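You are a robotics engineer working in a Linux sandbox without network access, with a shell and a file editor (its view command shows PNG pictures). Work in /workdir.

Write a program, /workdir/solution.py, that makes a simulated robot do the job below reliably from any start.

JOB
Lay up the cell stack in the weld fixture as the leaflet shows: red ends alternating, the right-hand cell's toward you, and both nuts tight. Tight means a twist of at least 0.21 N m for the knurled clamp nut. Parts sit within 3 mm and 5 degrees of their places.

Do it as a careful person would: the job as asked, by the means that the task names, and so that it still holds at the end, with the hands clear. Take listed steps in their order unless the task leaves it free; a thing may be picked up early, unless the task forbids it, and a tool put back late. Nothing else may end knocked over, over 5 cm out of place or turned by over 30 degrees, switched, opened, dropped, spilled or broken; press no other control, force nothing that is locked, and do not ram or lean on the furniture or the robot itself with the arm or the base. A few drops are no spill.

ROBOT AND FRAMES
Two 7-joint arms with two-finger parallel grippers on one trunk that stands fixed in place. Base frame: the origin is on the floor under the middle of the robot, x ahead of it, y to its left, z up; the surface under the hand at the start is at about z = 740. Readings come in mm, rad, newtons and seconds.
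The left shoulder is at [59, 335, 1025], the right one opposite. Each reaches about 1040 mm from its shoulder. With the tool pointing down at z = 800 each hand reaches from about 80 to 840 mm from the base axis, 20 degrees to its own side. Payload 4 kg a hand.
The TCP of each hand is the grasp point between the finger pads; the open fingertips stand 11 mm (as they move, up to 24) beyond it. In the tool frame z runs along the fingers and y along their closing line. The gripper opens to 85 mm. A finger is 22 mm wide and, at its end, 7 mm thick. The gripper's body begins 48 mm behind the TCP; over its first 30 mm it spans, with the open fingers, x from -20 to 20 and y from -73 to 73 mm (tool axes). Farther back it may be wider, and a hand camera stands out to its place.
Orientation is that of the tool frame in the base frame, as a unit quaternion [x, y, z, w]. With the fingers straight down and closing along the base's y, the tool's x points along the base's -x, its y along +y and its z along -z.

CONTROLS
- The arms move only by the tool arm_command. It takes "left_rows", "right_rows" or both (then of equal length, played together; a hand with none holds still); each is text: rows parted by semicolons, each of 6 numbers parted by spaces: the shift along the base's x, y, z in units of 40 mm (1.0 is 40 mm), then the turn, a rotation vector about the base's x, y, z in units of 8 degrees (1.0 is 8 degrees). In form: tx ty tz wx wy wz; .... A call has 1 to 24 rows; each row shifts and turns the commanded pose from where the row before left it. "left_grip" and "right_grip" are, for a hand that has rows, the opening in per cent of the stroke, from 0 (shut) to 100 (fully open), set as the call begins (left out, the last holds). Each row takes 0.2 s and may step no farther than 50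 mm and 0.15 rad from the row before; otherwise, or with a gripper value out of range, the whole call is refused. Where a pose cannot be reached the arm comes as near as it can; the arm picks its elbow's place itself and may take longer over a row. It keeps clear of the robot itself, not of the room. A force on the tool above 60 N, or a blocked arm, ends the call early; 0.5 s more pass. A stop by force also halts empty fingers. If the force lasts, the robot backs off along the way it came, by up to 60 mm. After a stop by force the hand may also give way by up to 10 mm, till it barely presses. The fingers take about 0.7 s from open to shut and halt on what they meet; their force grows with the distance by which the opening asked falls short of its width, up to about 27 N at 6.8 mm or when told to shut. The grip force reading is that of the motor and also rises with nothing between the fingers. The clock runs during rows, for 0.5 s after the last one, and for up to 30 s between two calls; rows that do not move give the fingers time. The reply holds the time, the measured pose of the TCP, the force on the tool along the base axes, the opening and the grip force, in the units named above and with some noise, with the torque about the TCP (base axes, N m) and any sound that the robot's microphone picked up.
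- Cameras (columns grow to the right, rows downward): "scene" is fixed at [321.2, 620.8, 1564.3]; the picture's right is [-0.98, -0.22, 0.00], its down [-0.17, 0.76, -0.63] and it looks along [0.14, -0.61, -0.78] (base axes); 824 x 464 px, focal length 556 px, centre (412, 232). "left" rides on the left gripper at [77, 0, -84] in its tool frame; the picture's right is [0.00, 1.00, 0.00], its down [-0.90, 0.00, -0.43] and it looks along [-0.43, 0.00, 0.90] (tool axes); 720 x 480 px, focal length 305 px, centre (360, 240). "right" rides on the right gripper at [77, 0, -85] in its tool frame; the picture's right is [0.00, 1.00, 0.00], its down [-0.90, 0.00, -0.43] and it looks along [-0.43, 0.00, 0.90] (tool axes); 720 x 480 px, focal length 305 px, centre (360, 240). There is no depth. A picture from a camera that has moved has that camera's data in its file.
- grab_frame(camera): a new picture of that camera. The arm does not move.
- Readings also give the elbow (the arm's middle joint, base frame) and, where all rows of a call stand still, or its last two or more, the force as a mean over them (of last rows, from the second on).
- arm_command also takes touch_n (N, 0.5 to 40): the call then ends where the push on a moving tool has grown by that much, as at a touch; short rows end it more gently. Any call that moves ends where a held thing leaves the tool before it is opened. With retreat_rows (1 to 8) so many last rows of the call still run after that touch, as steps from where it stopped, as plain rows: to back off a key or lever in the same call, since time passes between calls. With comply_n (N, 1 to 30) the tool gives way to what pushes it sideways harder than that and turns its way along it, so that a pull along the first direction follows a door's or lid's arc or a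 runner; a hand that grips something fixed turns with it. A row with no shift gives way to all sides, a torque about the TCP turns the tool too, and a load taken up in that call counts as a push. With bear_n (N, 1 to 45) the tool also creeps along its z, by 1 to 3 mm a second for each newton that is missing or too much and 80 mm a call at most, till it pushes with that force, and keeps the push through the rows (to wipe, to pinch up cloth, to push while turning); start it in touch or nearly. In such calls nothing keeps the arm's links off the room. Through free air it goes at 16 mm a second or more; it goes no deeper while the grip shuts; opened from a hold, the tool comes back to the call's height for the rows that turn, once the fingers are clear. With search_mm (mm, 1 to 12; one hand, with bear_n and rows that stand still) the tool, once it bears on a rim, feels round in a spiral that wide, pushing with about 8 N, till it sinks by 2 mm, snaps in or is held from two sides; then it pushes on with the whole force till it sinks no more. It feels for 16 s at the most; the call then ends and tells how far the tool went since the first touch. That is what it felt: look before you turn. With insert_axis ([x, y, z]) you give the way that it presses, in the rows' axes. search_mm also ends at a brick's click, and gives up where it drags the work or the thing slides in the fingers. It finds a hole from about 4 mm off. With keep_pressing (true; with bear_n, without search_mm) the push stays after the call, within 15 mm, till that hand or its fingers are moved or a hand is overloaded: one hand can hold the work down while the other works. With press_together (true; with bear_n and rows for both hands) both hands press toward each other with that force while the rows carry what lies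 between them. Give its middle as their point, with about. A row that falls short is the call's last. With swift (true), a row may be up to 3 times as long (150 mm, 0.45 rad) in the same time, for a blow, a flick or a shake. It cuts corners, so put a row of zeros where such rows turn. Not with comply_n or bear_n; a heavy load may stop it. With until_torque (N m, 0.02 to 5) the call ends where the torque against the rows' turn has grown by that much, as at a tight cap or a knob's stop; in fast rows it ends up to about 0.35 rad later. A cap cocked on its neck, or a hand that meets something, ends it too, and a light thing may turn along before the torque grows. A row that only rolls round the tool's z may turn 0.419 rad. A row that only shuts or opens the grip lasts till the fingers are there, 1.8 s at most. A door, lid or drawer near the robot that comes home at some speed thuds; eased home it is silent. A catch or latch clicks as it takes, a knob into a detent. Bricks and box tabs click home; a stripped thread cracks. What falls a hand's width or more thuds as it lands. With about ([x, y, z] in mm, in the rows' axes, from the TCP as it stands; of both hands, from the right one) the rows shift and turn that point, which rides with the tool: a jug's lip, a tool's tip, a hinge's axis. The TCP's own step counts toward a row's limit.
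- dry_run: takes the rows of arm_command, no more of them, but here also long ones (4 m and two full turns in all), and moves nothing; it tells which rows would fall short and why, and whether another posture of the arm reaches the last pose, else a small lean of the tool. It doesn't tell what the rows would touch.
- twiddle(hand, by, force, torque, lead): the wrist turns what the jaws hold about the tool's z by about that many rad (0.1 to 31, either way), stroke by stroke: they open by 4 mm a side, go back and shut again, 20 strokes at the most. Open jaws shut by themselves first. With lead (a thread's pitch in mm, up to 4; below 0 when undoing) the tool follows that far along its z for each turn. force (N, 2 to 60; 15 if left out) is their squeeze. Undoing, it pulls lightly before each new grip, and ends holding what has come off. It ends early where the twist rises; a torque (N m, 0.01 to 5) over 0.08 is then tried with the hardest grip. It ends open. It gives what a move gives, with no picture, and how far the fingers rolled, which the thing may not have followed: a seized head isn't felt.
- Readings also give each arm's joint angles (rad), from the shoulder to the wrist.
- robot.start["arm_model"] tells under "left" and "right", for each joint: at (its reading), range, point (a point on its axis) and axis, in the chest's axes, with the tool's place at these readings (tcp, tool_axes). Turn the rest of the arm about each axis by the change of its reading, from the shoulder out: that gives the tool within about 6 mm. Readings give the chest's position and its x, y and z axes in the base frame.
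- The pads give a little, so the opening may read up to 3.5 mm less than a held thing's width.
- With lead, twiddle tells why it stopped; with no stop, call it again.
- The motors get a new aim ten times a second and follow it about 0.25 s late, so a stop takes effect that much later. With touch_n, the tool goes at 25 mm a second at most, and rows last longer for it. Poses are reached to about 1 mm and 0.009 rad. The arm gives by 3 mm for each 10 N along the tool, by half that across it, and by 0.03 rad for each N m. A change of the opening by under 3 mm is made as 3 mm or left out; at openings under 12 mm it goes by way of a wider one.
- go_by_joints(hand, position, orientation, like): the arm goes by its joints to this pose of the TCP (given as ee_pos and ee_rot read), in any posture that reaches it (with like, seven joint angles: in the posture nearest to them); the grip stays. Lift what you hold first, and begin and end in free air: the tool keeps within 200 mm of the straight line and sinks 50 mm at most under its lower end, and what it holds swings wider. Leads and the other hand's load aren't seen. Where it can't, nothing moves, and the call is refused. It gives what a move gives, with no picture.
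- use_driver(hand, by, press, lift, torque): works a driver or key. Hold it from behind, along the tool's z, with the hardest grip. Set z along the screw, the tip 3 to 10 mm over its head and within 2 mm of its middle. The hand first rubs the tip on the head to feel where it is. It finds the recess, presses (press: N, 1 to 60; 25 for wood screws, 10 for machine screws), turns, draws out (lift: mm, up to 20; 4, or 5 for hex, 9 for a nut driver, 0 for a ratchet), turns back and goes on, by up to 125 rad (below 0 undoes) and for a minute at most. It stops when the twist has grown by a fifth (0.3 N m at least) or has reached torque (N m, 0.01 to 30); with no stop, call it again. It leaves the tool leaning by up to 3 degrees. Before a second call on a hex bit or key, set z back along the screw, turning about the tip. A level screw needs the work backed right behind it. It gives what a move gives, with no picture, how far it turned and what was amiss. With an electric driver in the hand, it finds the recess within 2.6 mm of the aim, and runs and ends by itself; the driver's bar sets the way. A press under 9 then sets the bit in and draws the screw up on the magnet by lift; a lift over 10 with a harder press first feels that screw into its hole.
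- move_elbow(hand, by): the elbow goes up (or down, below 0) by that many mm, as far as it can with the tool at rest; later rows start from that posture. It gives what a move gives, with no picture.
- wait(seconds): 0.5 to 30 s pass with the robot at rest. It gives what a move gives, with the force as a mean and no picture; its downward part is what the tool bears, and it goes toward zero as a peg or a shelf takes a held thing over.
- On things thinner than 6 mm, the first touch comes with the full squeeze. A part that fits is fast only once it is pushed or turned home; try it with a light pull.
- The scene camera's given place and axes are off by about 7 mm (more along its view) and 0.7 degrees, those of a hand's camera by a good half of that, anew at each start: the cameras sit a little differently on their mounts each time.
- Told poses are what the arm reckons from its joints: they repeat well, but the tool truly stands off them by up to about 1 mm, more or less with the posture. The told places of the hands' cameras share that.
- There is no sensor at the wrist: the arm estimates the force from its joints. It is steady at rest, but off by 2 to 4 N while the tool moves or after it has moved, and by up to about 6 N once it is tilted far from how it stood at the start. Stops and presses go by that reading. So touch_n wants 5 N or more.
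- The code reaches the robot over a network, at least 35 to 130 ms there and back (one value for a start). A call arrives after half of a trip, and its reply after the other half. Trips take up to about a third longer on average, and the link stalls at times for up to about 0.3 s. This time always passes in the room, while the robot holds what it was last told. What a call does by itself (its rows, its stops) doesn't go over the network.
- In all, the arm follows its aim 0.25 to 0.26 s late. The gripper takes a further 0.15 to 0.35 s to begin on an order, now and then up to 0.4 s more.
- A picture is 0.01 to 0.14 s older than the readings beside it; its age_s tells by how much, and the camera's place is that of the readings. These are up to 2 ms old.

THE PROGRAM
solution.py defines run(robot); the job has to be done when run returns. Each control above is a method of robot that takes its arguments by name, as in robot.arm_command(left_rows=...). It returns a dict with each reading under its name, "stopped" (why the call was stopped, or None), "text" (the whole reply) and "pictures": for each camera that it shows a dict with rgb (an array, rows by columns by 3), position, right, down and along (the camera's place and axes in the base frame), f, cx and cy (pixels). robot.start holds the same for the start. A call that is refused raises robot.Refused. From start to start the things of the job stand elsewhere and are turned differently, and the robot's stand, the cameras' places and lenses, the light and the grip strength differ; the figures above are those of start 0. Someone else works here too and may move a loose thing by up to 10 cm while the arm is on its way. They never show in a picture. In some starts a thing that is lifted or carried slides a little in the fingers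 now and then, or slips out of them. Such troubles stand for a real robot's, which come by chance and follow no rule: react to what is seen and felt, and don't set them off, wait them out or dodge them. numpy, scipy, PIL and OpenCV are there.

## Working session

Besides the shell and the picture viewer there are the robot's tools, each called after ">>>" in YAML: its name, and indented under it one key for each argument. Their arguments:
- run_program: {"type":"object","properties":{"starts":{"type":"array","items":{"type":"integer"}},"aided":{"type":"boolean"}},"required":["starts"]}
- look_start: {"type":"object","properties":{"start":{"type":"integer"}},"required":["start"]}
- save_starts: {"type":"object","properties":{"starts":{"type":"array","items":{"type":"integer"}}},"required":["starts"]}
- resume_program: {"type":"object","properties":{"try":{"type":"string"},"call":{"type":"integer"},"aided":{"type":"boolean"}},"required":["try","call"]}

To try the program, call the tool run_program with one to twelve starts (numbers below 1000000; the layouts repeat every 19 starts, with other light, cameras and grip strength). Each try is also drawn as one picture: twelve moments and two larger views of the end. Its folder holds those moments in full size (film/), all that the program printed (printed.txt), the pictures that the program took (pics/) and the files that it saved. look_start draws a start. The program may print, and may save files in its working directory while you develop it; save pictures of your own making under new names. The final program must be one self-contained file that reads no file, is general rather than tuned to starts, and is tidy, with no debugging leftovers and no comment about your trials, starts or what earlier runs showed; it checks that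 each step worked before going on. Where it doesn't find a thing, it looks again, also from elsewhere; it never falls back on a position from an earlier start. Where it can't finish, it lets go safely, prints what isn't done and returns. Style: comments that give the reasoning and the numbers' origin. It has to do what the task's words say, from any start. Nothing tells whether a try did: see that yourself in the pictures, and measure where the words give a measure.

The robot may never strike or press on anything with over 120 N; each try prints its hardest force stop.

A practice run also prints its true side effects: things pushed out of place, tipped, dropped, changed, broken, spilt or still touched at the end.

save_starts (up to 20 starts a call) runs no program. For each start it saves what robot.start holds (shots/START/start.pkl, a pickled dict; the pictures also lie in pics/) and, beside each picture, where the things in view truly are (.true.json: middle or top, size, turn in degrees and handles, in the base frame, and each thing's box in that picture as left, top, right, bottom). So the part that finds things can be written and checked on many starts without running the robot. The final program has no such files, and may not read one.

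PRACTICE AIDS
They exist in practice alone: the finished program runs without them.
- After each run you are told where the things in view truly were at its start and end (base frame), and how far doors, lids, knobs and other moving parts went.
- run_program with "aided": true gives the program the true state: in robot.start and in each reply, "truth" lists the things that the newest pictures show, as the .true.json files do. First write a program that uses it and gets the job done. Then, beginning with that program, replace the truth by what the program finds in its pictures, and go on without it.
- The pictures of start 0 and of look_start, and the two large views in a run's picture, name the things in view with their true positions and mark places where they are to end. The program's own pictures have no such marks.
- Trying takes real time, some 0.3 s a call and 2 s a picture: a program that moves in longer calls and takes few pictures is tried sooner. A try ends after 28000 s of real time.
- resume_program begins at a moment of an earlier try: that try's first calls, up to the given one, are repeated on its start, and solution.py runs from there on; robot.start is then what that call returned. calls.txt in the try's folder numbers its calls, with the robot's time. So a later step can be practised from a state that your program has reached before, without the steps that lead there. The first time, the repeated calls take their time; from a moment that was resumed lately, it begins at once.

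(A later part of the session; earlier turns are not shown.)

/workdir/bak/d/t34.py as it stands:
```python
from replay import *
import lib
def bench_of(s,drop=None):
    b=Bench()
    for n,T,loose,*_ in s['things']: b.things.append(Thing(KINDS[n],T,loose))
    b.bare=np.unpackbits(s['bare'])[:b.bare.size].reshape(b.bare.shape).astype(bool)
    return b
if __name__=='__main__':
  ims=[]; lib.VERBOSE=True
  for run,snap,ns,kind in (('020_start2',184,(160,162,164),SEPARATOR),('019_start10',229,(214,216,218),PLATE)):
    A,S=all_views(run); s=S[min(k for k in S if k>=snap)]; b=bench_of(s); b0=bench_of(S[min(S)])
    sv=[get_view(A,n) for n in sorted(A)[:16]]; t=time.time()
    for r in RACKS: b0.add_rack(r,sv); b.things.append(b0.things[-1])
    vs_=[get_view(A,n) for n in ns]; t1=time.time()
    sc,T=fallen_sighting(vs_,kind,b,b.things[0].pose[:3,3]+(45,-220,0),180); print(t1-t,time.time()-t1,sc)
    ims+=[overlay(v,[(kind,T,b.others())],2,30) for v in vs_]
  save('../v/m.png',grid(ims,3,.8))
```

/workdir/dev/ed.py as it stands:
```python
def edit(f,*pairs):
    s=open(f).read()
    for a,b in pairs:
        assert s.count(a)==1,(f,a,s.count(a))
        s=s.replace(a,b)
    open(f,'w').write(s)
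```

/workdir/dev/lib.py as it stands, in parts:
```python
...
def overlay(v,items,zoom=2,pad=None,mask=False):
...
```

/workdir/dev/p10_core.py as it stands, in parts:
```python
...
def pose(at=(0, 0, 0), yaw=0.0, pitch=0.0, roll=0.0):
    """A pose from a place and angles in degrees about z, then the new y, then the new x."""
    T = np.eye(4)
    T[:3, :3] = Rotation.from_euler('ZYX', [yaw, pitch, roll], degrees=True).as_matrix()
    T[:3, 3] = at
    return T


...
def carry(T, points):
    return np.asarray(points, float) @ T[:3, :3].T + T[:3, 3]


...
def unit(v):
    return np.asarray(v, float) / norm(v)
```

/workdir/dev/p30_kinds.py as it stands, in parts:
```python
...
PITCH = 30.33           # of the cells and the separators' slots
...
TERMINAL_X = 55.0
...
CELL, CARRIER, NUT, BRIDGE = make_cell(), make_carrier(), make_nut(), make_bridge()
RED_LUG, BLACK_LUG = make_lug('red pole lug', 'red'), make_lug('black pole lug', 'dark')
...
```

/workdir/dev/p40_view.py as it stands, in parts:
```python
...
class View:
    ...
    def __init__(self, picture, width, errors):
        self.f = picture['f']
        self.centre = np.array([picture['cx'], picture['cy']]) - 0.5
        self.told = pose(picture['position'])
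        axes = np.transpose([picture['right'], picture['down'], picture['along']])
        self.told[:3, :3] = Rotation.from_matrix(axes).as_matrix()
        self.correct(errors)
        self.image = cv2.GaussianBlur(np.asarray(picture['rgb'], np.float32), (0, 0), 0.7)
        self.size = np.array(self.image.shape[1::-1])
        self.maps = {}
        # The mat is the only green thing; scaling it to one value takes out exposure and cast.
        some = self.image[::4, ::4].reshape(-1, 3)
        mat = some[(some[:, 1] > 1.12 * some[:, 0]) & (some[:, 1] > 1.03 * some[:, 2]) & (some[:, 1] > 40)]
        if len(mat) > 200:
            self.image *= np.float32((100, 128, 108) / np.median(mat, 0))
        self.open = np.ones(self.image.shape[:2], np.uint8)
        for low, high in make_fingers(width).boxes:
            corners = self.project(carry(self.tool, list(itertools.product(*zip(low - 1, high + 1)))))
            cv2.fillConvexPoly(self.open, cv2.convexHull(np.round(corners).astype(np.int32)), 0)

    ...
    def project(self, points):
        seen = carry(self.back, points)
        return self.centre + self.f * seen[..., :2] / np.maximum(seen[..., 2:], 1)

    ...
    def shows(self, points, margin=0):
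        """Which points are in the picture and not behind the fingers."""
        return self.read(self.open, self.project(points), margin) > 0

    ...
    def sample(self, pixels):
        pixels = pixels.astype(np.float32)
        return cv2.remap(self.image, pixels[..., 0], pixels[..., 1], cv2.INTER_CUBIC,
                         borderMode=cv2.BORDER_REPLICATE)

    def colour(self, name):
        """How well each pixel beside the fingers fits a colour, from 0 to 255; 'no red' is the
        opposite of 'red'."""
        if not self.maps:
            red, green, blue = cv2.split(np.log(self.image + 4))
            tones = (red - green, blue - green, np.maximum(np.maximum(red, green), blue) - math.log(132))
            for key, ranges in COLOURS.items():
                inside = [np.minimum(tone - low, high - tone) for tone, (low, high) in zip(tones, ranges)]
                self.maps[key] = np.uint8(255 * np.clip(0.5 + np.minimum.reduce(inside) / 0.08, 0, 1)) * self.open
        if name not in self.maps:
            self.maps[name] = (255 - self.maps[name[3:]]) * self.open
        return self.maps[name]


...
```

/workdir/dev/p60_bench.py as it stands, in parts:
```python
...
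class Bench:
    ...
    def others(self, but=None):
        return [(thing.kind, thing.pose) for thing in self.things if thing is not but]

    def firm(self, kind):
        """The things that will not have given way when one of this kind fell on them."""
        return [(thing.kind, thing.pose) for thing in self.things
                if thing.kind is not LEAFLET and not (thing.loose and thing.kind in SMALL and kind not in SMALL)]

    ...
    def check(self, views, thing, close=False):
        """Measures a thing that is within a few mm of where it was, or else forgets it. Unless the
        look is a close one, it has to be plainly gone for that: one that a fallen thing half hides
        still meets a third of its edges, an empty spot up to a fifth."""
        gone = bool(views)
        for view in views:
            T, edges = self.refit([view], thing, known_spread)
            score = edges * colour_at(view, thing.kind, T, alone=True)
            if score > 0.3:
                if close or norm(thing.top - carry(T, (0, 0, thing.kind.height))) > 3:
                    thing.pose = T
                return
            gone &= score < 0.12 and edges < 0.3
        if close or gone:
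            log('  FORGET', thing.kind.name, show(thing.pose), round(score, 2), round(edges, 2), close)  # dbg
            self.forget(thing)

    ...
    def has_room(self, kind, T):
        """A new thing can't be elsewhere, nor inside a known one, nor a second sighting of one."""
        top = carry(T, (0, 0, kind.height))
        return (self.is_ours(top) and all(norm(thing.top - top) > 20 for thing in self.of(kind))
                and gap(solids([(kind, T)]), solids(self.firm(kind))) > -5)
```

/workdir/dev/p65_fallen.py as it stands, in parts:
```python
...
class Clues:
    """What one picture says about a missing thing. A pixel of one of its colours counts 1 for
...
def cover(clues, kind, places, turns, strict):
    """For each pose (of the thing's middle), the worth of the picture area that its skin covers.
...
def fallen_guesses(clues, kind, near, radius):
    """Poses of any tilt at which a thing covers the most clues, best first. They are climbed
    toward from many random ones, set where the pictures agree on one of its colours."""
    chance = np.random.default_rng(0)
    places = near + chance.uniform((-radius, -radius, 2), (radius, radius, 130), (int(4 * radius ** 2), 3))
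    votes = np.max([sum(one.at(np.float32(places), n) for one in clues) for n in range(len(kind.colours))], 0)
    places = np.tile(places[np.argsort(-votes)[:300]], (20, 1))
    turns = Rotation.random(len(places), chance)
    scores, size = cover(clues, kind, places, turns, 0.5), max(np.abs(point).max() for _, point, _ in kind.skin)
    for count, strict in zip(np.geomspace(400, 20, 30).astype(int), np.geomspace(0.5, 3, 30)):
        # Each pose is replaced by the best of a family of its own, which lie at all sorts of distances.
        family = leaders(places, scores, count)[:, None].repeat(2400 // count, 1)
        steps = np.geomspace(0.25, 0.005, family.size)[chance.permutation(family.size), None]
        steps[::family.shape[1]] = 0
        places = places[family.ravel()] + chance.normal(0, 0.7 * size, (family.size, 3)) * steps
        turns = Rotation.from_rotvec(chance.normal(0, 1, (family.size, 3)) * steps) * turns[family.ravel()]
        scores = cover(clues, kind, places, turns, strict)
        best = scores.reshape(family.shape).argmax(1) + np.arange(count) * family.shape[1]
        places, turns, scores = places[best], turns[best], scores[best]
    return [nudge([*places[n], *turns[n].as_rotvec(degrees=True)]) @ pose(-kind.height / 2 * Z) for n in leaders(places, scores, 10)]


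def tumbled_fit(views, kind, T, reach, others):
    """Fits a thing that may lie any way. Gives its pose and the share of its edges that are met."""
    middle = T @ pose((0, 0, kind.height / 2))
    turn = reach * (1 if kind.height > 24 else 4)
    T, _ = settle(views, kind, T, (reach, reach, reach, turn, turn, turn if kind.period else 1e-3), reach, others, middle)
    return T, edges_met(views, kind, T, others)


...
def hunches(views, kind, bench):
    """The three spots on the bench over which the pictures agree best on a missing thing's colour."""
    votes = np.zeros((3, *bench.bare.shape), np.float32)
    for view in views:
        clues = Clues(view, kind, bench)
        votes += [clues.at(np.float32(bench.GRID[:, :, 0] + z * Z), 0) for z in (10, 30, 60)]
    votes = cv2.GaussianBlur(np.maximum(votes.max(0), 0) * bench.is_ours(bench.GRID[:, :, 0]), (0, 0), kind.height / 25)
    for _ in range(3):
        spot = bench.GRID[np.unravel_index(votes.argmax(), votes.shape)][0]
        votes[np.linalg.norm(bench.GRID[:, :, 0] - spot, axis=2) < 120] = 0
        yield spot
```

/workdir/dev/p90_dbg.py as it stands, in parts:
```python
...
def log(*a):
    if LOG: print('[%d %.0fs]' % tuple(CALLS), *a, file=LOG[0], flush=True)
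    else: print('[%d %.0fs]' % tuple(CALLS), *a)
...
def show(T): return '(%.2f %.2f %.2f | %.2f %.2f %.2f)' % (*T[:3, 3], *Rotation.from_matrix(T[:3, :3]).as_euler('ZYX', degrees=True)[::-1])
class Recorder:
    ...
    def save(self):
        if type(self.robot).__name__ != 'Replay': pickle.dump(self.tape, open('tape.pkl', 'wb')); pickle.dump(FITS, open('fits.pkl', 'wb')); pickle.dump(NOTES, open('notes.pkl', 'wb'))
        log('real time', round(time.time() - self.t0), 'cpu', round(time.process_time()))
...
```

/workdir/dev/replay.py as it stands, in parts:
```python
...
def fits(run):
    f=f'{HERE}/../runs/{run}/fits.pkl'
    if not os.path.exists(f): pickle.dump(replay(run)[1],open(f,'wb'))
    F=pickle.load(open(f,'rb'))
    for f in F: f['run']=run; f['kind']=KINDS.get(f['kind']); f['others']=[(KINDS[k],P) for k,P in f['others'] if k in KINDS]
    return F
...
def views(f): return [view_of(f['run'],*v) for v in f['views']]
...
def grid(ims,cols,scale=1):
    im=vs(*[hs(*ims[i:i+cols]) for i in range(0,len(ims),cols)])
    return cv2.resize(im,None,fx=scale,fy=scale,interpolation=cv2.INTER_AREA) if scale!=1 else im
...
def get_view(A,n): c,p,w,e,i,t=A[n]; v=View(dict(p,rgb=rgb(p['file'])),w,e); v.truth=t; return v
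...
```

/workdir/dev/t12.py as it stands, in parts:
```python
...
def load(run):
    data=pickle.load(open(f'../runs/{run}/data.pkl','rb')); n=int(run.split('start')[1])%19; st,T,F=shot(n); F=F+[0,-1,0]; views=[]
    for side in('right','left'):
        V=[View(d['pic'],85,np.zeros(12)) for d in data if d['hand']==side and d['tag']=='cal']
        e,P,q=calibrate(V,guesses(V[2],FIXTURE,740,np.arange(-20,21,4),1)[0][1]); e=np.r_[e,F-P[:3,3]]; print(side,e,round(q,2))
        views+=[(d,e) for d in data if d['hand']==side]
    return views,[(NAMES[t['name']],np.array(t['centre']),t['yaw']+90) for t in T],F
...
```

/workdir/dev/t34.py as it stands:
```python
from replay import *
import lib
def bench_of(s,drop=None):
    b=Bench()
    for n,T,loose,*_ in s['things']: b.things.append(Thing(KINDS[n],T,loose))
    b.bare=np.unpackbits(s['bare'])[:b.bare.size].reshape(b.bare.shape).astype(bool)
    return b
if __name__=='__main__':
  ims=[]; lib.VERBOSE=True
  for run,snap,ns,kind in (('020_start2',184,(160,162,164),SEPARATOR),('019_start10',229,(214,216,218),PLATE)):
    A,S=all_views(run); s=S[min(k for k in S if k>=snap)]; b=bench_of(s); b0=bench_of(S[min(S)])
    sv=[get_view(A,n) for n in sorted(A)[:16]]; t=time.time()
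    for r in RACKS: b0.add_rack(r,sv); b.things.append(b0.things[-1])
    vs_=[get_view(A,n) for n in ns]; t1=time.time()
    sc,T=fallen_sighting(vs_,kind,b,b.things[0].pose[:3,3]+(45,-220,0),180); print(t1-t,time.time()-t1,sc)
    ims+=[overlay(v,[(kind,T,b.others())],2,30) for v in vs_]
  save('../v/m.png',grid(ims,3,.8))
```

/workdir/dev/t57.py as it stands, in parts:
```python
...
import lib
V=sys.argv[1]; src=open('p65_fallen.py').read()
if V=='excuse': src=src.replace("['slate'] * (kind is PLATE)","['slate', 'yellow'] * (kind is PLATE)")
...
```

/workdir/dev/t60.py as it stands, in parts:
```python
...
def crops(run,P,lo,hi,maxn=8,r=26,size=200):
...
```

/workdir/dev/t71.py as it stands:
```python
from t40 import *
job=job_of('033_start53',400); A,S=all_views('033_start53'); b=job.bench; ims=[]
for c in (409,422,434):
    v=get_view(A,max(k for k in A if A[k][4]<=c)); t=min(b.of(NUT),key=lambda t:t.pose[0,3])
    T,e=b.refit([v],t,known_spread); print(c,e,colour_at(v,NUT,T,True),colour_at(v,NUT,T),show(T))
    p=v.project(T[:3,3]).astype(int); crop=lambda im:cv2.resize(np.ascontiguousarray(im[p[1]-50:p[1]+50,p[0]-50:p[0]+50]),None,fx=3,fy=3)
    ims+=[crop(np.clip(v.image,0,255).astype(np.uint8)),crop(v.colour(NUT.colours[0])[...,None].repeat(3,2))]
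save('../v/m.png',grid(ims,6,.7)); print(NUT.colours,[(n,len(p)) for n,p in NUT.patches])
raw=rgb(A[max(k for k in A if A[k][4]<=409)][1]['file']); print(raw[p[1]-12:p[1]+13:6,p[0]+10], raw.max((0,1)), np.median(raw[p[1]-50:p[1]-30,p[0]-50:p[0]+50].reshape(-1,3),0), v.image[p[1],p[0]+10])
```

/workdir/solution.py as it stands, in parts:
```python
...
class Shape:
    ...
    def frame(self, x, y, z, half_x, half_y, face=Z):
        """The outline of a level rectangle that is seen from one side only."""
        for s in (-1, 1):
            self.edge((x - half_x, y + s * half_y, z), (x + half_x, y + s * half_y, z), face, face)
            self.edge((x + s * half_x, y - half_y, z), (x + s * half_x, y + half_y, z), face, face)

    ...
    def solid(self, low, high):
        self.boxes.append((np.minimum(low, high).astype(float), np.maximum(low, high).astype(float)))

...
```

```bash
cd /workdir/dev; cat > /tmp/e.py <<'E'
from ed import edit
edit('p40_view.py',
('''        self.maps = {}
        # The mat''','''        self.maps, self.burnt = {}, self.image > 248
        # The mat'''),
('''            red, green, blue = cv2.split(np.log(self.image + 4))
''','''            # Metal in glare burns out; such a channel is at least as strong as the others.
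            red, green, blue = cv2.split(np.log(np.where(self.burnt, self.image.max(2, keepdims=True), self.image) + 4))
'''))
edit('p60_bench.py',("            if score > 0.3:\n                if close or","            if score > 0.3 or edges > 0.6:\n                if close or"))
E
PYTHONPATH=. python3 /tmp/e.py; python3 build.py; python3 t71.py | head -3; ./lg2.sh 033_start50 880 990 250 | head -14; cat t60.py t64.py t65.py
```

```text
2597 lines
409 0.7637306934183336 1.0008531955580553 1.0000237359362114 (245.49 53.10 740.20 | 0.01 -0.06 -0.00)
422 0.7565721370770434 1.0008531955580553 1.0010084921726075 (245.43 53.29 740.20 | 0.01 -0.06 -0.00)
434 0.7570194980514575 1.0008531955580553 0.9996125608416773 (245.40 53.28 740.20 | 0.01 -0.06 -0.00)
[883 2487s]   gripped 15.9 19.9 [-1.7 -0.4  2. ] (-0.22 0.30 -0.27 | 0.16 0.13 -0.11)
[893 2498s]   fed False short 0 (0.07 -0.14 0.74 | 0.20 -0.21 -0.54) [-4.5 -1.9  4.3]
[900 2507s]   seated [0.57 0.57] 0.57 (1.15 0.13 0.56 | 0.07 -0.41 -0.00) [0.57 0.57]
[902 2513s] red lug   left cost 2.0 place side [   0    0   22    0    0 -150] w 16 depth 14.7 lean 0 (471.63 210.40 739.86 | -0.13 0.04 148.79) -> (491.92 -59.94 848.80 | 0.00 0.00 -179.99)
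[910 2525s]   gripped 15.6 20.2 [0.3 2.2 3.4] (-0.25 -0.47 -0.24 | -0.18 -0.31 0.19)
[912 2528s] INJECT drop red pole lug 10 12
[915 2534s] TROUBLE the red pole lug slipped out of the fingers
[924 2554s]   sighting red pole lug [491.99 -59.45 740.  ] 0.1 (602.45 32.15 851.62 | -179.61 7.79 179.08) TRUTH [([491.0, -75.0, 862.0], 90, -175.0)]
[959 2646s]   sighting red pole lug [ 150. -700.  740.] 0.0 (284.66 -875.32 807.09 | -86.81 -74.37 -35.41) TRUTH [([491.0, -75.0, 862.0], 90, -175.0)]
[965 2665s]   UNTWIST right [-101.53    7.39  -34.32  120.38   13.01   44.52  144.33] [ 153.93 -659.89  951.94  -10.75    1.    -94.9 ] 
[967 2672s]   untwisted [-21.31  14.5   -0.17  83.31   0.17  81.88 110.98] [ 449.43 -478.49 1079.54   -0.16   -0.16  -90.  ]
[971 2683s]   sighting red pole lug [ 150. -700.  740.] 0.0 (290.79 -708.08 861.35 | -25.37 -37.65 -155.57) TRUTH [([491.0, -75.0, 862.0], 90, -175.0)]
[980 2711s]   sighting red pole lug [ 150. -700.  740.] 0.01 (281.10 -851.43 830.97 | 124.73 -76.24 -19.25) TRUTH [([491.0, -75.0, 862.0], 90, -175.0)]
from replay import *
import sys
def crops(run,P,lo,hi,maxn=8,r=26,size=200):
    A,S=all_views(run); out=[]
    for n in sorted(A):
        if not lo<=A[n][4]<=hi: continue
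        v=get_view(A,n); P=np.array(P,float)
        if not v.shows(P,30): continue
        uv=v.project(P); d=norm(v.camera[:3,3]-P); el=math.degrees(math.asin((v.camera[2,3]-P[2])/d)); z=(v.back[:3,:3]@P+v.back[:3,3])[2]; k=r*v.f/z
        im=cv2.getRectSubPix(np.uint8(np.clip(v.image,0,255)),(int(2*k),int(2*k)),tuple(map(float,uv)))
        im=cv2.resize(im,(size,size),interpolation=cv2.INTER_CUBIC)[::-1,::-1].copy(); cv2.putText(im,'%d el%d d%d'%(A[n][4],el,d),(2,12),0,.45,(255,255,255))
        out.append((el+d/12,im))
    out.sort(key=lambda o:o[0]); return [o[1] for o in out[:maxn]]
if __name__=='__main__':
    rows=[crops('030_start43',(598,-9,750),419,535,6),crops('030_start46',(688,73,745),510,590,6),crops('030_start43',(397,-255,748),0,440,6),crops('030_start46',(477,48,748),0,530,6)]
    save('../v/m.png',vs(*[hs(*r) for r in rows]))
# finder bench: python3 t64.py make | python3 t64.py part nparts [kind]
from t45 import *
if sys.argv[1]=='make':
    C=[]
    for run in sorted(os.listdir('../runs')):
        if not re.match('0(2[3-9]|3)',run) or not os.path.exists(f'../runs/{run}/snaps.pkl'): continue
        seen=collections.Counter()
        try: cs=list(cases(run))
        except Exception as e: print(run,e); continue
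        for A,S,c,kind,near,old in cs:
            if not any(k<=c for k in S): continue
            ns=[n for n in sorted(A) if A[n][4]<=c][-4:]; tr=A[ns[-1]][5]
            if not tr or len(ns)<4: continue
            tr={(t['name'],tuple(t['centre'])):t for n in ns for t in (A[n][5]['things'] if isinstance(A[n][5],dict) else A[n][5]) if kind.name in t['name']}.values()
            s=dict(S[max(k for k in S if k<=c)]); b=bench_of(s)
            keep=[o for o,t in zip(s['things'],b.things) if not(t.kind is kind and (not true_near(list(tr),kind,t.pose) or t.fallen and norm(t.middle[:2]-near[:2])<150))]
            s=dict(things=keep,bare=s['bare']); b=bench_of(s)
            un=[t for t in tr if all(norm(o.middle-t['centre'])>12 for o in b.of(kind)) and norm(np.array(t['centre'][:2])-near[:2])<120 and t['centre'][2]>700]
            key=(kind.name,tuple(np.round(np.array(un[0]['centre'])/15)) if un else None); seen[key]+=1
            if seen[key]<=(2 if un else 1): C.append(dict(run=run,c=c,kind=kind.name,near=near,old=old,A={n:A[n] for n in ns},s=s,un=un))
    pickle.dump(C,open('cases.pkl','wb')); print(len(C),collections.Counter((c['kind'],bool(c['un'])) for c in C))
else:
    C=[c for c in pickle.load(open('cases.pkl','rb')) if len(sys.argv)<4 or any(k in '%s %s:%d'%(c['kind'],c['run'],c['c']) for k in sys.argv[3:])]
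    for c in C[int(sys.argv[1])::int(sys.argv[2])]:
        kind=KINDS[c['kind']]; vs_=[get_view(c['A'],n) for n in c['A']]; b=bench_of(c['s']); t0=time.time(); b.take_in(vs_); b.find_leaflet()
        if kind not in b.missing(): print(kind.name,'standing',c['run'],c['c']); continue
        sc,th=fallen_sighting(vs_,kind,b,c['near'],180); t=true_near(c['un'],kind,th.pose); tl=tilt_of(th.pose)
        ok=t and norm(t[0])<(5.5 if kind is not CARRIER else 12) and min(abs(t[1]-tl),abs(180-t[1]-tl))<6
        print('%-9s %-3s %s:%d old %s new %.2f %s %.0fs'%(kind.name[:9],'OK' if ok else 'BAD' if c['un'] else 'neg',c['run'],c['c'],c['old'],sc,'' if ok or not c['un'] else (np.round(th.middle),round(tl),c['un'][0]['centre'],c['un'][0]['tilt']),time.time()-t0),flush=True)
from t45 import *
ims=[]
for c in pickle.load(open('cases.pkl','rb')):
    if '%s:%d'%(c['run'],c['c']) not in sys.argv[1:]: continue
    kind=KINDS[c['kind']]; vs_=[get_view(c['A'],n) for n in c['A']]; b=bench_of(c['s'])
    sc,th=fallen_sighting(vs_,kind,b,c['near'],180); T=th.pose; cl=[Clues(v,kind,b) for v in vs_]
    print(c['run'],c['c'],sc,edges_met(vs_,kind,T,b.firm(kind)),cover(cl,kind,th.middle[None],Rotation.from_matrix(T[None,:3,:3]),1)[0],b.has_room(kind,T),show(T),c['un'])
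    for v in vs_:
        im=overlay(v,[(kind,T,b.firm(kind))],2,30); ims.append(cv2.resize(im,None,fx=300/max(im.shape),fy=300/max(im.shape),interpolation=cv2.INTER_AREA))
save('../v/m.png',grid(ims,4))
```

```bash
cd /workdir/dev; python3 - <<'E'
from t60 import *
save('../v/m.png',hs(*crops('033_start50',(491,-70,862),916,925,4,45,300)))
E
sed -n 140,228p p30*.py; (python3 t64.py make 2>&1 | tail -1)
```

```text
    kind.solid((-74, -66, 0), (74, 66, 8))
    kind.solid((-14.7, -110, 0), (14.7, 110, 8))
    kind.solid((-11, -50, 8), (11, 50, 22.7))
    kind.solid((-9.1, -50, 22.7), (9.1, 50, 24.6))
    kind.frame(0, 0, 24.6, 9.1, 50)
    kind.frame(-30.5, -46.2, 8, 8.7, 12.15)             # the red label
    kind.frame(-TERMINAL_X, 0, 8, 13.15, 27.15)
    kind.paint('red', (-36, -25), (-54.5, -38), 8)
    kind.paint('dark', (-4, 4), (-40, -15, 15, 40), 25)
    kind.paint('dark', (-28, 32), (-25, 0, 25), 8)
    for a in (-1, 1):
        kind.edge((a * 74, -66, 8), (a * 74, 66, 8), Z, Z)
        kind.edge((-14.7, a * 110, 8), (14.7, a * 110, 8), Z, Z)
        kind.ring(0, a * STUD_Y, 8, 4.55)
        for b in (-1, 1):
            kind.edge((b * 14.7, a * 66, 8), (b * 74, a * 66, 8), Z, Z)
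            kind.edge((b * 14.7, a * 66, 8), (b * 14.7, a * 110, 8), Z, Z)
        kind.frame(TERMINAL_X, a * PITCH, 8, 13.15, 27.15)
        kind.frame(-TERMINAL_X, a * 1.5 * PITCH, 8, 13.15, 11.7)
        kind.paint('dark', (-10, 10), (a * 78, a * 104), 8)
        kind.paint('bench', (a * TERMINAL_X,), (-45, -15, 15, 45), 4)
    return kind


def make_nut():
    """A knurled disc on a hub."""
    kind = Kind('clamp nut', 2, 15.5, 0, 1.5, ('brass',))
    kind.rests += [(0, 180), (0, 90)]
    for z, radius, face in ((15, 14.65, Z), (15, 4.4, Z), (6, 14.65, -Z), (0, 7.5, -Z), (0, 4.4, -Z)):
        kind.ring(0, 0, z, radius, face)
    kind.rod(0, 0, 14.5, 6, 15)
    kind.rod(0, 0, 7.5, 0, 6, False)
    kind.coat_rod('brass', 14, 6, 15)
    kind.paint_ring('brass', 10, 10, 15)
    kind.paint_ring('no brass', 25, 25, 10)
    kind.paint_ring('bench', 27, 27, 8)
    return kind


def make_lug(name, colour):
    kind = Kind(name, 1, 22.2, 180, 1.2, (colour, 'metal'))
    kind.rests += [(0, 98), (102, 0)]
    kind.frame(0, 0, 2, 12, 10.5)
    kind.frame(0, 0, 0, 12, 10.5, -Z)
    kind.solid((-12, -10.5, 0), (12, 10.5, 2))
    kind.coat('metal', *kind.boxes[0], (-Z,))
    kind.rod(0, 0, 7.75, 2, 20.3)
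    kind.coat_rod(colour, 7.5, 3, 20.3)
    kind.ring(0, 0, 20.3, 7.75)
    kind.ring(0, 0, 22.2, 4)
    kind.paint_ring(colour, 6.2, 6.2, 19)
    kind.paint('metal', (0,), (0,), 22.2)
    kind.paint('metal', (-9.5, 9.5), (-8, 8), 2)
    kind.paint_ring('bench', 24, 24, 6)
    return kind


def make_bridge():
    kind = Kind('bridge busbar', 3, 20, 180, 1.5, ('orange', 'metal'))
    kind.rests += [(90, 0), (0, 180), (0, 140)]
    kind.frame(0, 0, 2.5, 12, 26)
    kind.frame(0, 0, 0, 12, 26, -Z)
    kind.solid((-12, -26, 0), (12, 26, 2.4))
    kind.coat('metal', *kind.boxes[0], (-Z,))
    kind.block((-12, -7.9, 2.5), (12, 7.9, 17.8))
    kind.coat('orange', *kind.boxes[1], (X, -X, Y, -Y))
    kind.paint('orange', (0, -8, 8), (0, -4, 4), 19)
    for a in (-1, 1):
        kind.paint('metal', (-8, 0, 8), (a * 17, a * 23), 2.5)
    kind.paint_ring('bench', 24, 38, 5)
    return kind


FIXTURE, LEAFLET = make_fixture(), make_leaflet()
SEPARATOR = make_sheet('separator', 3, 3, 80, 'yellow', 'yellow')
PLATE = make_sheet('pressure plate', 2, 7.6, 83.5, 'pale', 'grey')
CELL, CARRIER, NUT, BRIDGE = make_cell(), make_carrier(), make_nut(), make_bridge()
RED_LUG, BLACK_LUG = make_lug('red pole lug', 'red'), make_lug('black pole lug', 'dark')
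SHEETS, LUGS, BUSBARS = (SEPARATOR, PLATE), (RED_LUG, BLACK_LUG), (BRIDGE, RED_LUG, BLACK_LUG)
SMALL = (NUT, *BUSBARS)
PARTS = (CELL, CARRIER, SEPARATOR, PLATE, BRIDGE, NUT, RED_LUG, BLACK_LUG)      # large ones first
RACKS = (make_rack('sheet rack', 75, 100, 30, [(y, 5, PLATE) if abs(y) == 80 else (y, 2.3, SEPARATOR) for y in range(-80, 81, 40)]),
         make_rack('cell rack', 80, 116, 21, [(y, 14.25, CELL) for y in range(-87, 88, 58)]))


def fingertip(width):
    """How far the fingertips stand beyond the TCP: the fingers swing on links 57 mm long."""
    return math.sqrt(57.15 ** 2 - (36.6 - (85 - width) / 2) ** 2) - 32.9

143 Counter({('cell', True): 59, ('separator', True): 32, ('pressure plate', True): 20, ('bridge busbar', True): 8, ('cell', False): 6, ('clamp nut', True): 5, ('clamp nut', False): 4, ('pressure plate', False): 2, ('busbar carrier', True): 2, ('red pole lug', False): 2, ('red pole lug', True): 2, ('bridge busbar', False): 1})
```

View /workdir/v/m.png

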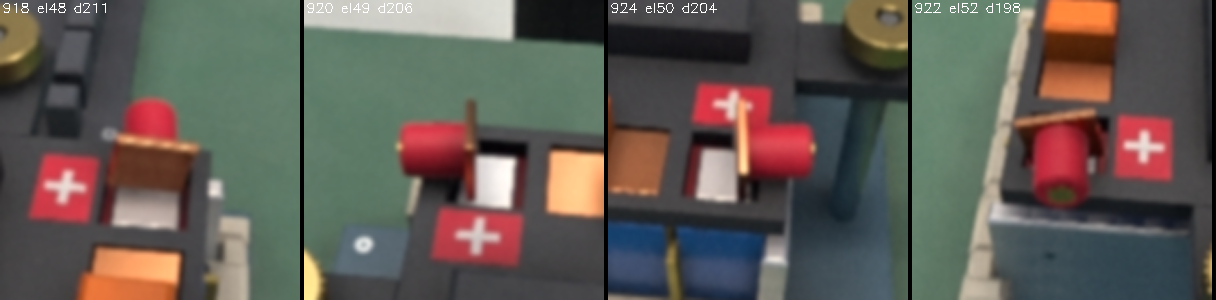

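```bash
cd /workdir/dev; cat x_drop.py x_one.py mkresume.py | cut -c1-220; sed -n 1,135p p20*.py
```

```text
# dev only: lets things fall on purpose, to practise the recovery
DROP = dict(kinds={'cell': 1, 'busbar carrier': 1, 'clamp nut': 1, 'bridge busbar': 1, 'red pole lug': 1}, steps=9, seed=3, left=None, rng=None)
MOST_TROUBLES = 8
_follow, _lift, _jinit = Hand.follow, Job.lift, Job.__init__
def _jinit2(job, robot):
    _jinit(job, robot); job.steps = job.steps[:DROP['steps']]
    DROP['rng'] = np.random.default_rng(int(abs(robot.start['right_ee_pos'][0] * 1000 + robot.start['left_ee_pos'][1] * 10)) + DROP['seed'])
Job.__init__ = _jinit2
def _lift2(job, move):
    DROP['left'] = None
    if not move.rescue and DROP['kinds'].get(move.thing.kind.name, 0) > 0 and not getattr(move.thing, 'again', 0):
        DROP['kinds'][move.thing.kind.name] -= 1; DROP['left'] = int(DROP['rng'].integers(3, 24))
    _lift(job, move)
Job.lift = _lift2
def _follow2(hand, poses, width=None):
    n = DROP['left']
    if hand.load and n is not None:
        if n < len(poses) - 1 or len(poses) > 11:
            n = min(n, len(poses) - 2); DROP['left'] = None; log('INJECT drop', hand.load.kind.name, n, len(poses))
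            if n: hand.command(poses[:n + 1])
            hand.command(poses[n:n + 4], hand.width + 12); hand.grip(0)
            log('INJECT did not fall'); return
        DROP['left'] -= len(poses) - 1
    _follow(hand, poses, width)
Hand.follow = _follow2
# dev only: stop after the first place is filled
_conf = Job.confirm
def _conf2(job, move):
    _conf(job, move); raise SystemError('enough')
Job.confirm = _conf2
# python3 mkresume.py run call [extra] -> builds solution.py that continues from that snapshot
import sys,pickle,base64,zlib,os,subprocess
name,call=sys.argv[1],int(sys.argv[2]); snapf=f'/workdir/runs/{name}/snaps.pkl'
if os.path.exists(snapf):
    S=pickle.load(open(snapf,'rb'))
    if call not in S: print('have',list(S)); sys.exit(1)
    s=S[call]
else:
    from replay import *
    job,_,ns=replay(name,call); s=state_of(job); pickle.dump({call:s},open(snapf,'wb'))
blob=base64.b64encode(zlib.compress(pickle.dumps(s))).decode()
open('resume_extra.py','w').write(f'''
import base64, zlib
_init = Job.__init__
def _resumed(job, robot):
    _init(job, robot); restore(job, pickle.loads(zlib.decompress(base64.b64decode("{blob}"))))
Job.__init__ = _resumed
''')
subprocess.run(['python3','build.py','resume_extra.py',*sys.argv[3:]])


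# ---------------------------------------------------------------- shapes and edge fitting

class Shape:
    """The edges of a thing that show in pictures, and the solids that hide things behind it."""

    def __init__(self, step=3.0):
        self.step = step
        self.bevel = 0.2                    # how far (mm) an edge may seem to be off, as it is rounded
        self.rows = np.zeros((0, 4, 3))     # point, tangent, normals of the two faces
        self.lines = np.zeros(0, int)       # the number of the edge that each row is on
        self.boxes = []                     # (low corner, high corner)
        self.rods = []                      # upright: (x, y, radius, z0, z1, outline shows)

    def _add(self, points, tangents, face_a, face_b):
        parts = np.broadcast_arrays(points, tangents, face_a, face_b)
        self.lines = np.r_[self.lines, np.full(len(points), len(self.rows))]
        self.rows = np.concatenate([self.rows, np.stack(parts, 1)])

    def edge(self, a, b, face_a, face_b):
        a, b = np.array(a, float), np.array(b, float)
        count = max(3, round(norm(b - a) / self.step))
        along = (np.arange(count)[:, None] + 1) / (count + 1)
        self._add(a + along * (b - a), unit(b - a), face_a, face_b)

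    def frame(self, x, y, z, half_x, half_y, face=Z):
        """The outline of a level rectangle that is seen from one side only."""
        for s in (-1, 1):
            self.edge((x - half_x, y + s * half_y, z), (x + half_x, y + s * half_y, z), face, face)
            self.edge((x + s * half_x, y - half_y, z), (x + s * half_x, y + half_y, z), face, face)

    def ring(self, x, y, z, radius, face=Z):
        a = np.linspace(0, 2 * np.pi, max(12, round(6.3 * radius / self.step)), endpoint=False)
        out = np.stack([np.cos(a), np.sin(a), 0 * a], 1)
        for arc in np.array_split(out, 4):
            self._add(np.array([x, y, z]) + radius * arc, np.cross(Z, arc), face, face)

    def solid(self, low, high):
        self.boxes.append((np.minimum(low, high).astype(float), np.maximum(low, high).astype(float)))

    def block(self, low, high):
        """A solid box with its twelve edges."""
        self.solid(low, high)
        ends, axes = np.array(self.boxes[-1]), np.eye(3)
        for i, j, k in ((0, 1, 2), (1, 2, 0), (2, 0, 1)):
            for sj, sk in itertools.product((0, 1), repeat=2):
                a, b = ends.copy()
                a[j] = b[j] = ends[sj, j]
                a[k] = b[k] = ends[sk, k]
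                self.edge(a, b, axes[j] * (2 * sj - 1), axes[k] * (2 * sk - 1))

    def rod(self, x, y, radius, z0, z1, outline=True):
        self.rods.append((x, y, radius, z0, z1, outline))

    def facing(self, eye):
        """Points, tangents and numbers of the edges that face an eye, all in the shape's frame."""
        points, tangents, face_a, face_b = self.rows.transpose(1, 0, 2)
        to_eye = eye - points
        keep = ((to_eye * face_a).sum(1) > 0) | ((to_eye * face_b).sum(1) > 0)
        points, tangents, lines = [points[keep]], [tangents[keep]], [self.lines[keep]]
        for x, y, radius, z0, z1, outline in self.rods:
            far = math.hypot(eye[0] - x, eye[1] - y)
            if outline and far > 2 * radius:
                z = np.arange(z0 + 2, z1 - 1, self.step)
                for side in (-1, 1):
                    a = math.atan2(eye[1] - y, eye[0] - x) + side * math.acos(radius / far)
                    points.append(np.c_[x + radius * math.cos(a) + 0 * z, y + radius * math.sin(a) + 0 * z, z])
                    tangents.append(np.tile(Z, (len(z), 1)))
                    lines.append(np.full(len(z), len(self.rows) + len(lines)))
        return np.concatenate(points), np.concatenate(tangents), np.concatenate(lines)

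    def meets(self, eye, ray, grow):
        """After how many of its lengths each ray from the eye meets the solids, grown by so many mm."""
        ray = np.where(np.abs(ray) < 1e-9, 1e-9, ray)
        spans = []
        for low, high in self.boxes:
            a, b = (low - grow - eye) / ray, (high + grow - eye) / ray
            spans.append((np.minimum(a, b).max(1), np.maximum(a, b).min(1)))
        for x, y, radius, z0, z1, _ in self.rods:
            off, flat = eye[:2] - (x, y), (ray[:, :2] ** 2).sum(1)
            mid = -(ray[:, :2] @ off) / flat
            half = np.sqrt(np.maximum(mid ** 2 - (off @ off - (radius + grow) ** 2) / flat, 0))
            a, b = (z0 - grow - eye[2]) / ray[:, 2], (z1 + grow - eye[2]) / ray[:, 2]
            spans.append((np.maximum(mid - half, np.minimum(a, b)), np.minimum(mid + half, np.maximum(a, b))))
        hits = [np.where(np.maximum(start, 0) < end, start, np.inf) for start, end in spans]
        return np.min(hits + [np.full(len(ray), np.inf)], 0)

    def hides(self, eye, points, grow):
        """Which points lie behind the solids, seen from the eye."""
        ray = points - eye
        return self.meets(eye, ray, grow) < 1 - (1.0 + 2 * max(grow, 0)) / np.linalg.norm(ray, axis=1)


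def solids(placed):
    """The solids of some (shape, pose) pairs as boxes: middles, axes (as rows), half sizes."""
    boxes = [(T, np.array(low), np.array(high)) for shape, T in placed for low, high in shape.boxes
             + [((x - r, y - r, z0), (x + r, y + r, z1)) for x, y, r, z0, z1, _ in shape.rods]]
    return (np.array([carry(T, (low + high) / 2) for T, low, high in boxes]),
            np.array([T[:3, :3].T for T, _, _ in boxes]),
            np.array([(high - low) / 2 for _, low, high in boxes]))


def moved(boxes, T):
    return carry(T, boxes[0]), boxes[1] @ T[:3, :3].T, boxes[2]


def bounds(boxes):
    """The low and high corners of the upright box round each of the boxes."""
    half = (np.abs(boxes[1]) * boxes[2][..., None]).sum(1)
    return boxes[0] - half, boxes[0] + half


def gaps(a, b, enough):
    """The least distance from each of some boxes to some others (below 0: they overlap), by the
    15 axes along which a pair of boxes can be apart. It may come out short, never long."""
    (low_a, high_a), (low_b, high_b) = bounds(a), bounds(b)
    i, j = np.nonzero(np.maximum(low_a[:, None] - high_b, low_b - high_a[:, None]).max(2) < enough)
    across = np.cross(a[1][i, :, None], b[1][j, None]).reshape(-1, 9, 3)
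    axes = np.concatenate([a[1][i], b[1][j], across / (np.linalg.norm(across, axis=2, keepdims=True) + 1e-9)], 1)
    apart = np.abs(axes @ (b[0][j] - a[0][i])[..., None])[..., 0]
    for boxes, k in ((a, i), (b, j)):
        apart -= (np.abs(axes @ boxes[1][k].transpose(0, 2, 1)) * boxes[2][k, None]).sum(2)
    least = np.full(len(low_a), float(enough))
    np.minimum.at(least, i, apart.max(1))
    return least


def gap(a, b, enough=40.0):
    return gaps(a, b, enough).min()


class Edges:
    """The edges in one picture that may belong to a shape: the three strongest steps of
    colour on a short line across each of its visible edge points."""
```

```bash
cd /workdir/dev; cp ../solution.py /tmp/old_solution.py; cat > /tmp/e.py <<'E'
from ed import edit
edit('p30_kinds.py',
('''    kind.solid((-74, -66, 0), (74, 66, 8))
''','''    kind.solid((-41.85, -66, 0), (41.85, 66, 8))
    for a, windows in ((-1, ((-1.5 * PITCH, 11.7), (0, 27.15), (1.5 * PITCH, 11.7))), (1, ((-PITCH, 27.15), (PITCH, 27.15)))):
        kind.solid((a * 68.15, -66, 0), (a * 74, 66, 8))
        walls = [-66] + [y + b * half for y, half in windows for b in (-1, 1)] + [66]
        for y0, y1 in zip(walls[::2], walls[1::2]):
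            kind.solid((a * 41.85, y0, 0), (a * 68.15, y1, 8))
        for y, half in windows:
            kind.frame(a * TERMINAL_X, y, 8, 13.15, half)
'''),
('''    kind.frame(-TERMINAL_X, 0, 8, 13.15, 27.15)
''',''),
('''        kind.frame(TERMINAL_X, a * PITCH, 8, 13.15, 27.15)
        kind.frame(-TERMINAL_X, a * 1.5 * PITCH, 8, 13.15, 11.7)
''',''))
edit('p65_fallen.py',('(radius, radius, 130), (int(4 * radius ** 2), 3))','(radius, radius, 145), (int(4.5 * radius ** 2), 3))'),
('''        spot = bench.GRID[np.unravel_index(votes.argmax(), votes.shape)][0]
''','''        if not votes.any():
            break
        spot = bench.GRID[np.unravel_index(votes.argmax(), votes.shape)][0]
'''))
E
PYTHONPATH=. python3 /tmp/e.py; cat lib.py | head -20; python3 t64.py 0 1 lug 2>&1 | grep -v Warn
```

```text
import glob, os, pickle, json, time
HERE=os.path.dirname(os.path.abspath(__file__))
for f in sorted(glob.glob(HERE+'/p[0-9]*.py')): exec(compile(open(f).read(),f,'exec'))
np.set_printoptions(precision=2,suppress=True,linewidth=170)
def save(n,im): cv2.imwrite(n,np.ascontiguousarray(im[...,::-1]))
def vs(*ims):
    w=max(i.shape[1] for i in ims); return np.vstack([np.pad(i,((0,4),(0,w-i.shape[1]),(0,0))) for i in ims])
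def hs(*ims):
    w=max(i.shape[0] for i in ims); return np.hstack([np.pad(i,((0,w-i.shape[0]),(0,4),(0,0))) for i in ims])
def overlay(v,items,zoom=2,pad=None,mask=False):
    im=np.clip(v.image,0,255).astype(np.uint8)
    if mask: im[v.open==0]=im[v.open==0]//2+np.uint8([60,0,60])
    im=cv2.resize(im,None,fx=zoom,fy=zoom,interpolation=cv2.INTER_CUBIC); A=[np.zeros((0,2))]
    for shape,T,others in items:
        e=Edges(v,shape,T,2,others); uv=v.project(carry(T,e.points)); A.append(uv)
        met=(e.strength*np.exp(-.5*((e.found-e.across(v,T)[:,None])/.8)**2)).max(1,initial=0)
        for p,m in zip(uv,met): cv2.circle(im,tuple(np.round(((p+.5)*zoom-.5)*16).astype(int)),18,(0,255,0) if m>.4 else (255,0,255),-1,cv2.LINE_AA,4)
    A=np.concatenate(A)
    if pad is not None and len(A):
        lo=np.maximum(A.min(0)-pad,0).astype(int)*zoom; hi=(A.max(0)+pad).astype(int)*zoom; im=im[lo[1]:hi[1],lo[0]:hi[0]]
red pole  neg 030_start47:710 old 0.04 new 0.06  11s
red pole  BAD 033_start50:924 old 0.1 new 0.06 (array([558., -83., 787.]), 97, [491.0, -75.0, 862.0], 90) 10s
red pole  neg 033_start50:959 old 0.0 new 0.01  9s
red pole  BAD 033_start50:1011 old 0.12 new 0.12 (array([382.,  51., 848.]), 158, [491.0, -75.0, 862.0], 90) 14s
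```

```bash
cd /workdir/dev; cat > t72.py <<'E'
from t45 import *
c=[c for c in pickle.load(open('cases.pkl','rb')) if '%s:%d'%(c['run'],c['c'])==sys.argv[1]][0]
kind=KINDS[c['kind']]; vs_=[get_view(c['A'],n) for n in c['A']]; b=bench_of(c['s']); cl=[Clues(v,kind,b) for v in vs_]; P=np.array(c['un'][0]['centre'])
for T in fallen_guesses(cl,kind,c['near'],180): m=T@pose(kind.height/2*Z); print(show(m),cover(cl,kind,m[None,:3,3],Rotation.from_matrix(T[None,:3,:3]),3))
best=[]
for (pitch,roll),yaw in itertools.product(kind.rests,range(0,360,24)):
    T,e=tumbled_fit(vs_,kind,pose(P,yaw,pitch,roll)@pose(-kind.height/2*Z),4,b.firm(kind)); m=T@pose(kind.height/2*Z)
    best.append((e,cover(cl,kind,m[None,:3,3],Rotation.from_matrix(T[None,:3,:3]),1)[0],cover(cl,kind,m[None,:3,3],Rotation.from_matrix(T[None,:3,:3]),3)[0],b.has_room(kind,T),show(m),T))
best.sort(key=lambda o:-o[0])
for o in best[:4]: print(o[:5])
ims=[]
for v,k in zip(vs_,cl):
    p=v.project(P).astype(int); crop=lambda im:cv2.resize(np.ascontiguousarray(im[max(0,p[1]-50):p[1]+50,max(0,p[0]-50):p[0]+50]),(250,250))
    o=overlay(v,[(kind,best[0][5],b.firm(kind))],2,30)
    ims+=[cv2.resize(o,(250,250)),crop(np.uint8((np.stack([k.worth[0],k.worth[-1],k.worth[-1]],-1)+1)*127))]
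save('../v/m.png',grid(ims,4))
E
python3 t72.py 033_start50:924 2>&1 | grep -v "Warn\|def show"
```

```text
(573.96 -89.31 763.20 | 169.14 -82.07 -175.68) [0.02]
(553.18 -82.02 790.09 | 148.77 -84.08 122.51) [0.02]
(559.39 -83.30 773.01 | -99.19 16.34 0.10) [0.02]
(551.26 -82.40 788.58 | -168.81 78.22 -73.19) [0.02]
(623.79 -30.04 818.41 | -6.04 -51.63 4.36) [0.01]
(628.08 -41.06 819.71 | -166.39 -44.42 111.03) [0.]
(630.06 -39.92 812.53 | -165.04 42.72 -11.94) [0.]
(623.84 -64.64 822.08 | -44.21 42.10 113.64) [0.]
(622.92 -25.28 830.15 | -4.38 49.32 -176.92) [0.]
(576.85 -92.26 749.89 | 148.20 -15.26 -23.78) [-0.01]
(np.float64(0.5127580444137455), np.float64(0.018454585948980716), np.float64(-0.11081416708102093), np.True_, '(491.25 -74.73 861.46 | 89.95 -6.64 6.13)')
(np.float64(0.511086418854547), np.float64(0.019013464419977196), np.float64(-0.11050299266959143), np.True_, '(491.25 -74.78 861.45 | 89.81 -7.27 6.18)')
(np.float64(0.48297850070701237), np.float64(0.029915358121848857), np.float64(-0.08857097424717379), np.True_, '(491.24 -74.80 861.79 | 91.37 80.33 7.69)')
(np.float64(0.4775847541105862), np.float64(0.026103483538076504), np.float64(-0.0963587422666975), np.True_, '(491.19 -74.83 861.81 | 91.98 82.38 8.71)')
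```

View /workdir/v/m.png

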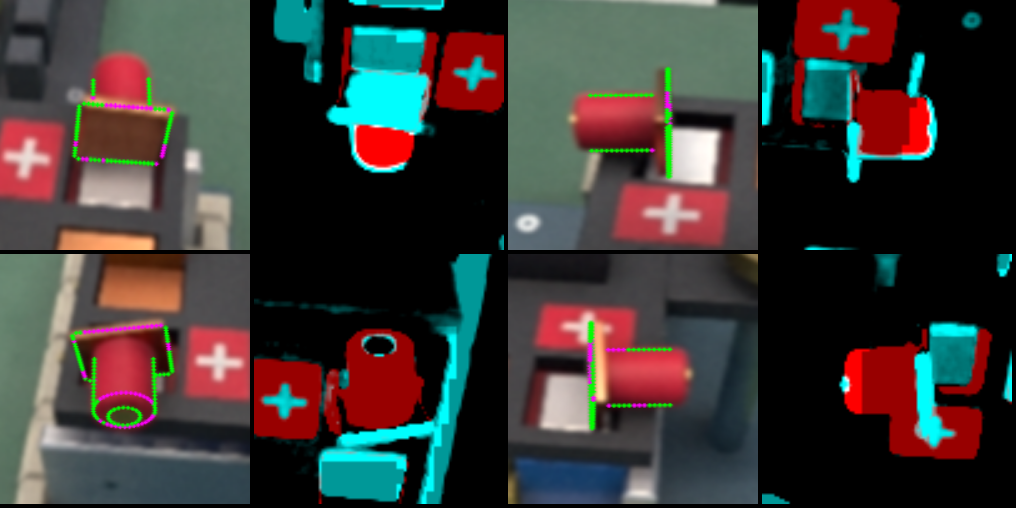

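```bash
cd /workdir/dev; cat > t73.py <<'E'
from replay import *
ims=[]
for run in ['033_start50','033_start48','033_start51','029_start36','029_start37','029_start38','029_start39','029_start40','029_start41','030_start42']:
    F=[f for f in fits(run) if f['by']=='seated' and f['kind'] is BLACK_LUG]
    if not F: continue
    f=F[0]; C=[T for k,T in f['others'] if k is CARRIER][0]; out=[]
    for v in views(f):
        tone=lambda P:np.log((v.sample(v.project(P)[None])[0].max(1).clip(0)+4)/132)
        sk=np.array([p for c,p,n in BLACK_LUG.skin if c=='dark' and n[2]>=0 and (f['out'][:3,:3]@n)@unit(v.camera[:3,3]-f['out'][:3,3])>.3])
        cp=np.concatenate([p for c,p in CARRIER.patches if c=='dark']); cp=carry(C,cp); cp=cp[v.shows(cp)]
        out.append('lug %s car %s'%(np.percentile(tone(carry(f['out'],sk)),(15,50,85)).round(2),np.percentile(tone(cp),(15,50,85)).round(2)))
    print(run,*out)
    p=v.project(f['out'][:3,3]); ims.append(cv2.resize(cv2.getRectSubPix(np.uint8(np.clip(v.image,0,255)),(130,130),tuple(map(float,p))),(200,200)))
save('../v/m.png',grid(ims,5))
E
python3 t73.py
```

```text
033_start50 lug [-0.59 -0.35 -0.3 ] car [-0.72 -0.61 -0.54] lug [-0.7  -0.51 -0.41] car [-0.75 -0.61 -0.53]
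033_start48 lug [-0.62 -0.56 -0.5 ] car [-0.68 -0.51 -0.45] lug [-0.58 -0.55 -0.42] car [-0.69 -0.6  -0.49]
033_start51 lug [-0.82 -0.57 -0.5 ] car [-0.61 -0.48 -0.38] lug [-0.54 -0.5  -0.43] car [-0.55 -0.44 -0.37]
029_start36 lug [-0.79 -0.63 -0.48] car [-0.6  -0.42 -0.32] lug [-0.47 -0.34 -0.24] car [-0.46 -0.34 -0.28]
029_start37 lug [-0.58 -0.52 -0.47] car [-0.65 -0.56 -0.45] lug [-0.69 -0.56 -0.53] car [-0.55 -0.47 -0.41]
029_start38 lug [-0.54 -0.49 -0.27] car [-0.63 -0.54 -0.42] lug [-0.57 -0.56 -0.46] car [-0.56 -0.48 -0.43]
029_start39 lug [-0.49 -0.28 -0.23] car [-0.73 -0.61 -0.55] lug [-0.69 -0.56 -0.49] car [-0.7  -0.57 -0.5 ]
029_start40 lug [-0.7  -0.43 -0.34] car [-0.72 -0.59 -0.53] lug [-0.72 -0.54 -0.47] car [-0.7  -0.59 -0.49]
029_start41 lug [-0.61 -0.44 -0.35] car [-0.68 -0.52 -0.5 ] lug [-0.53 -0.44 -0.4 ] car [-0.65 -0.51 -0.47]
```

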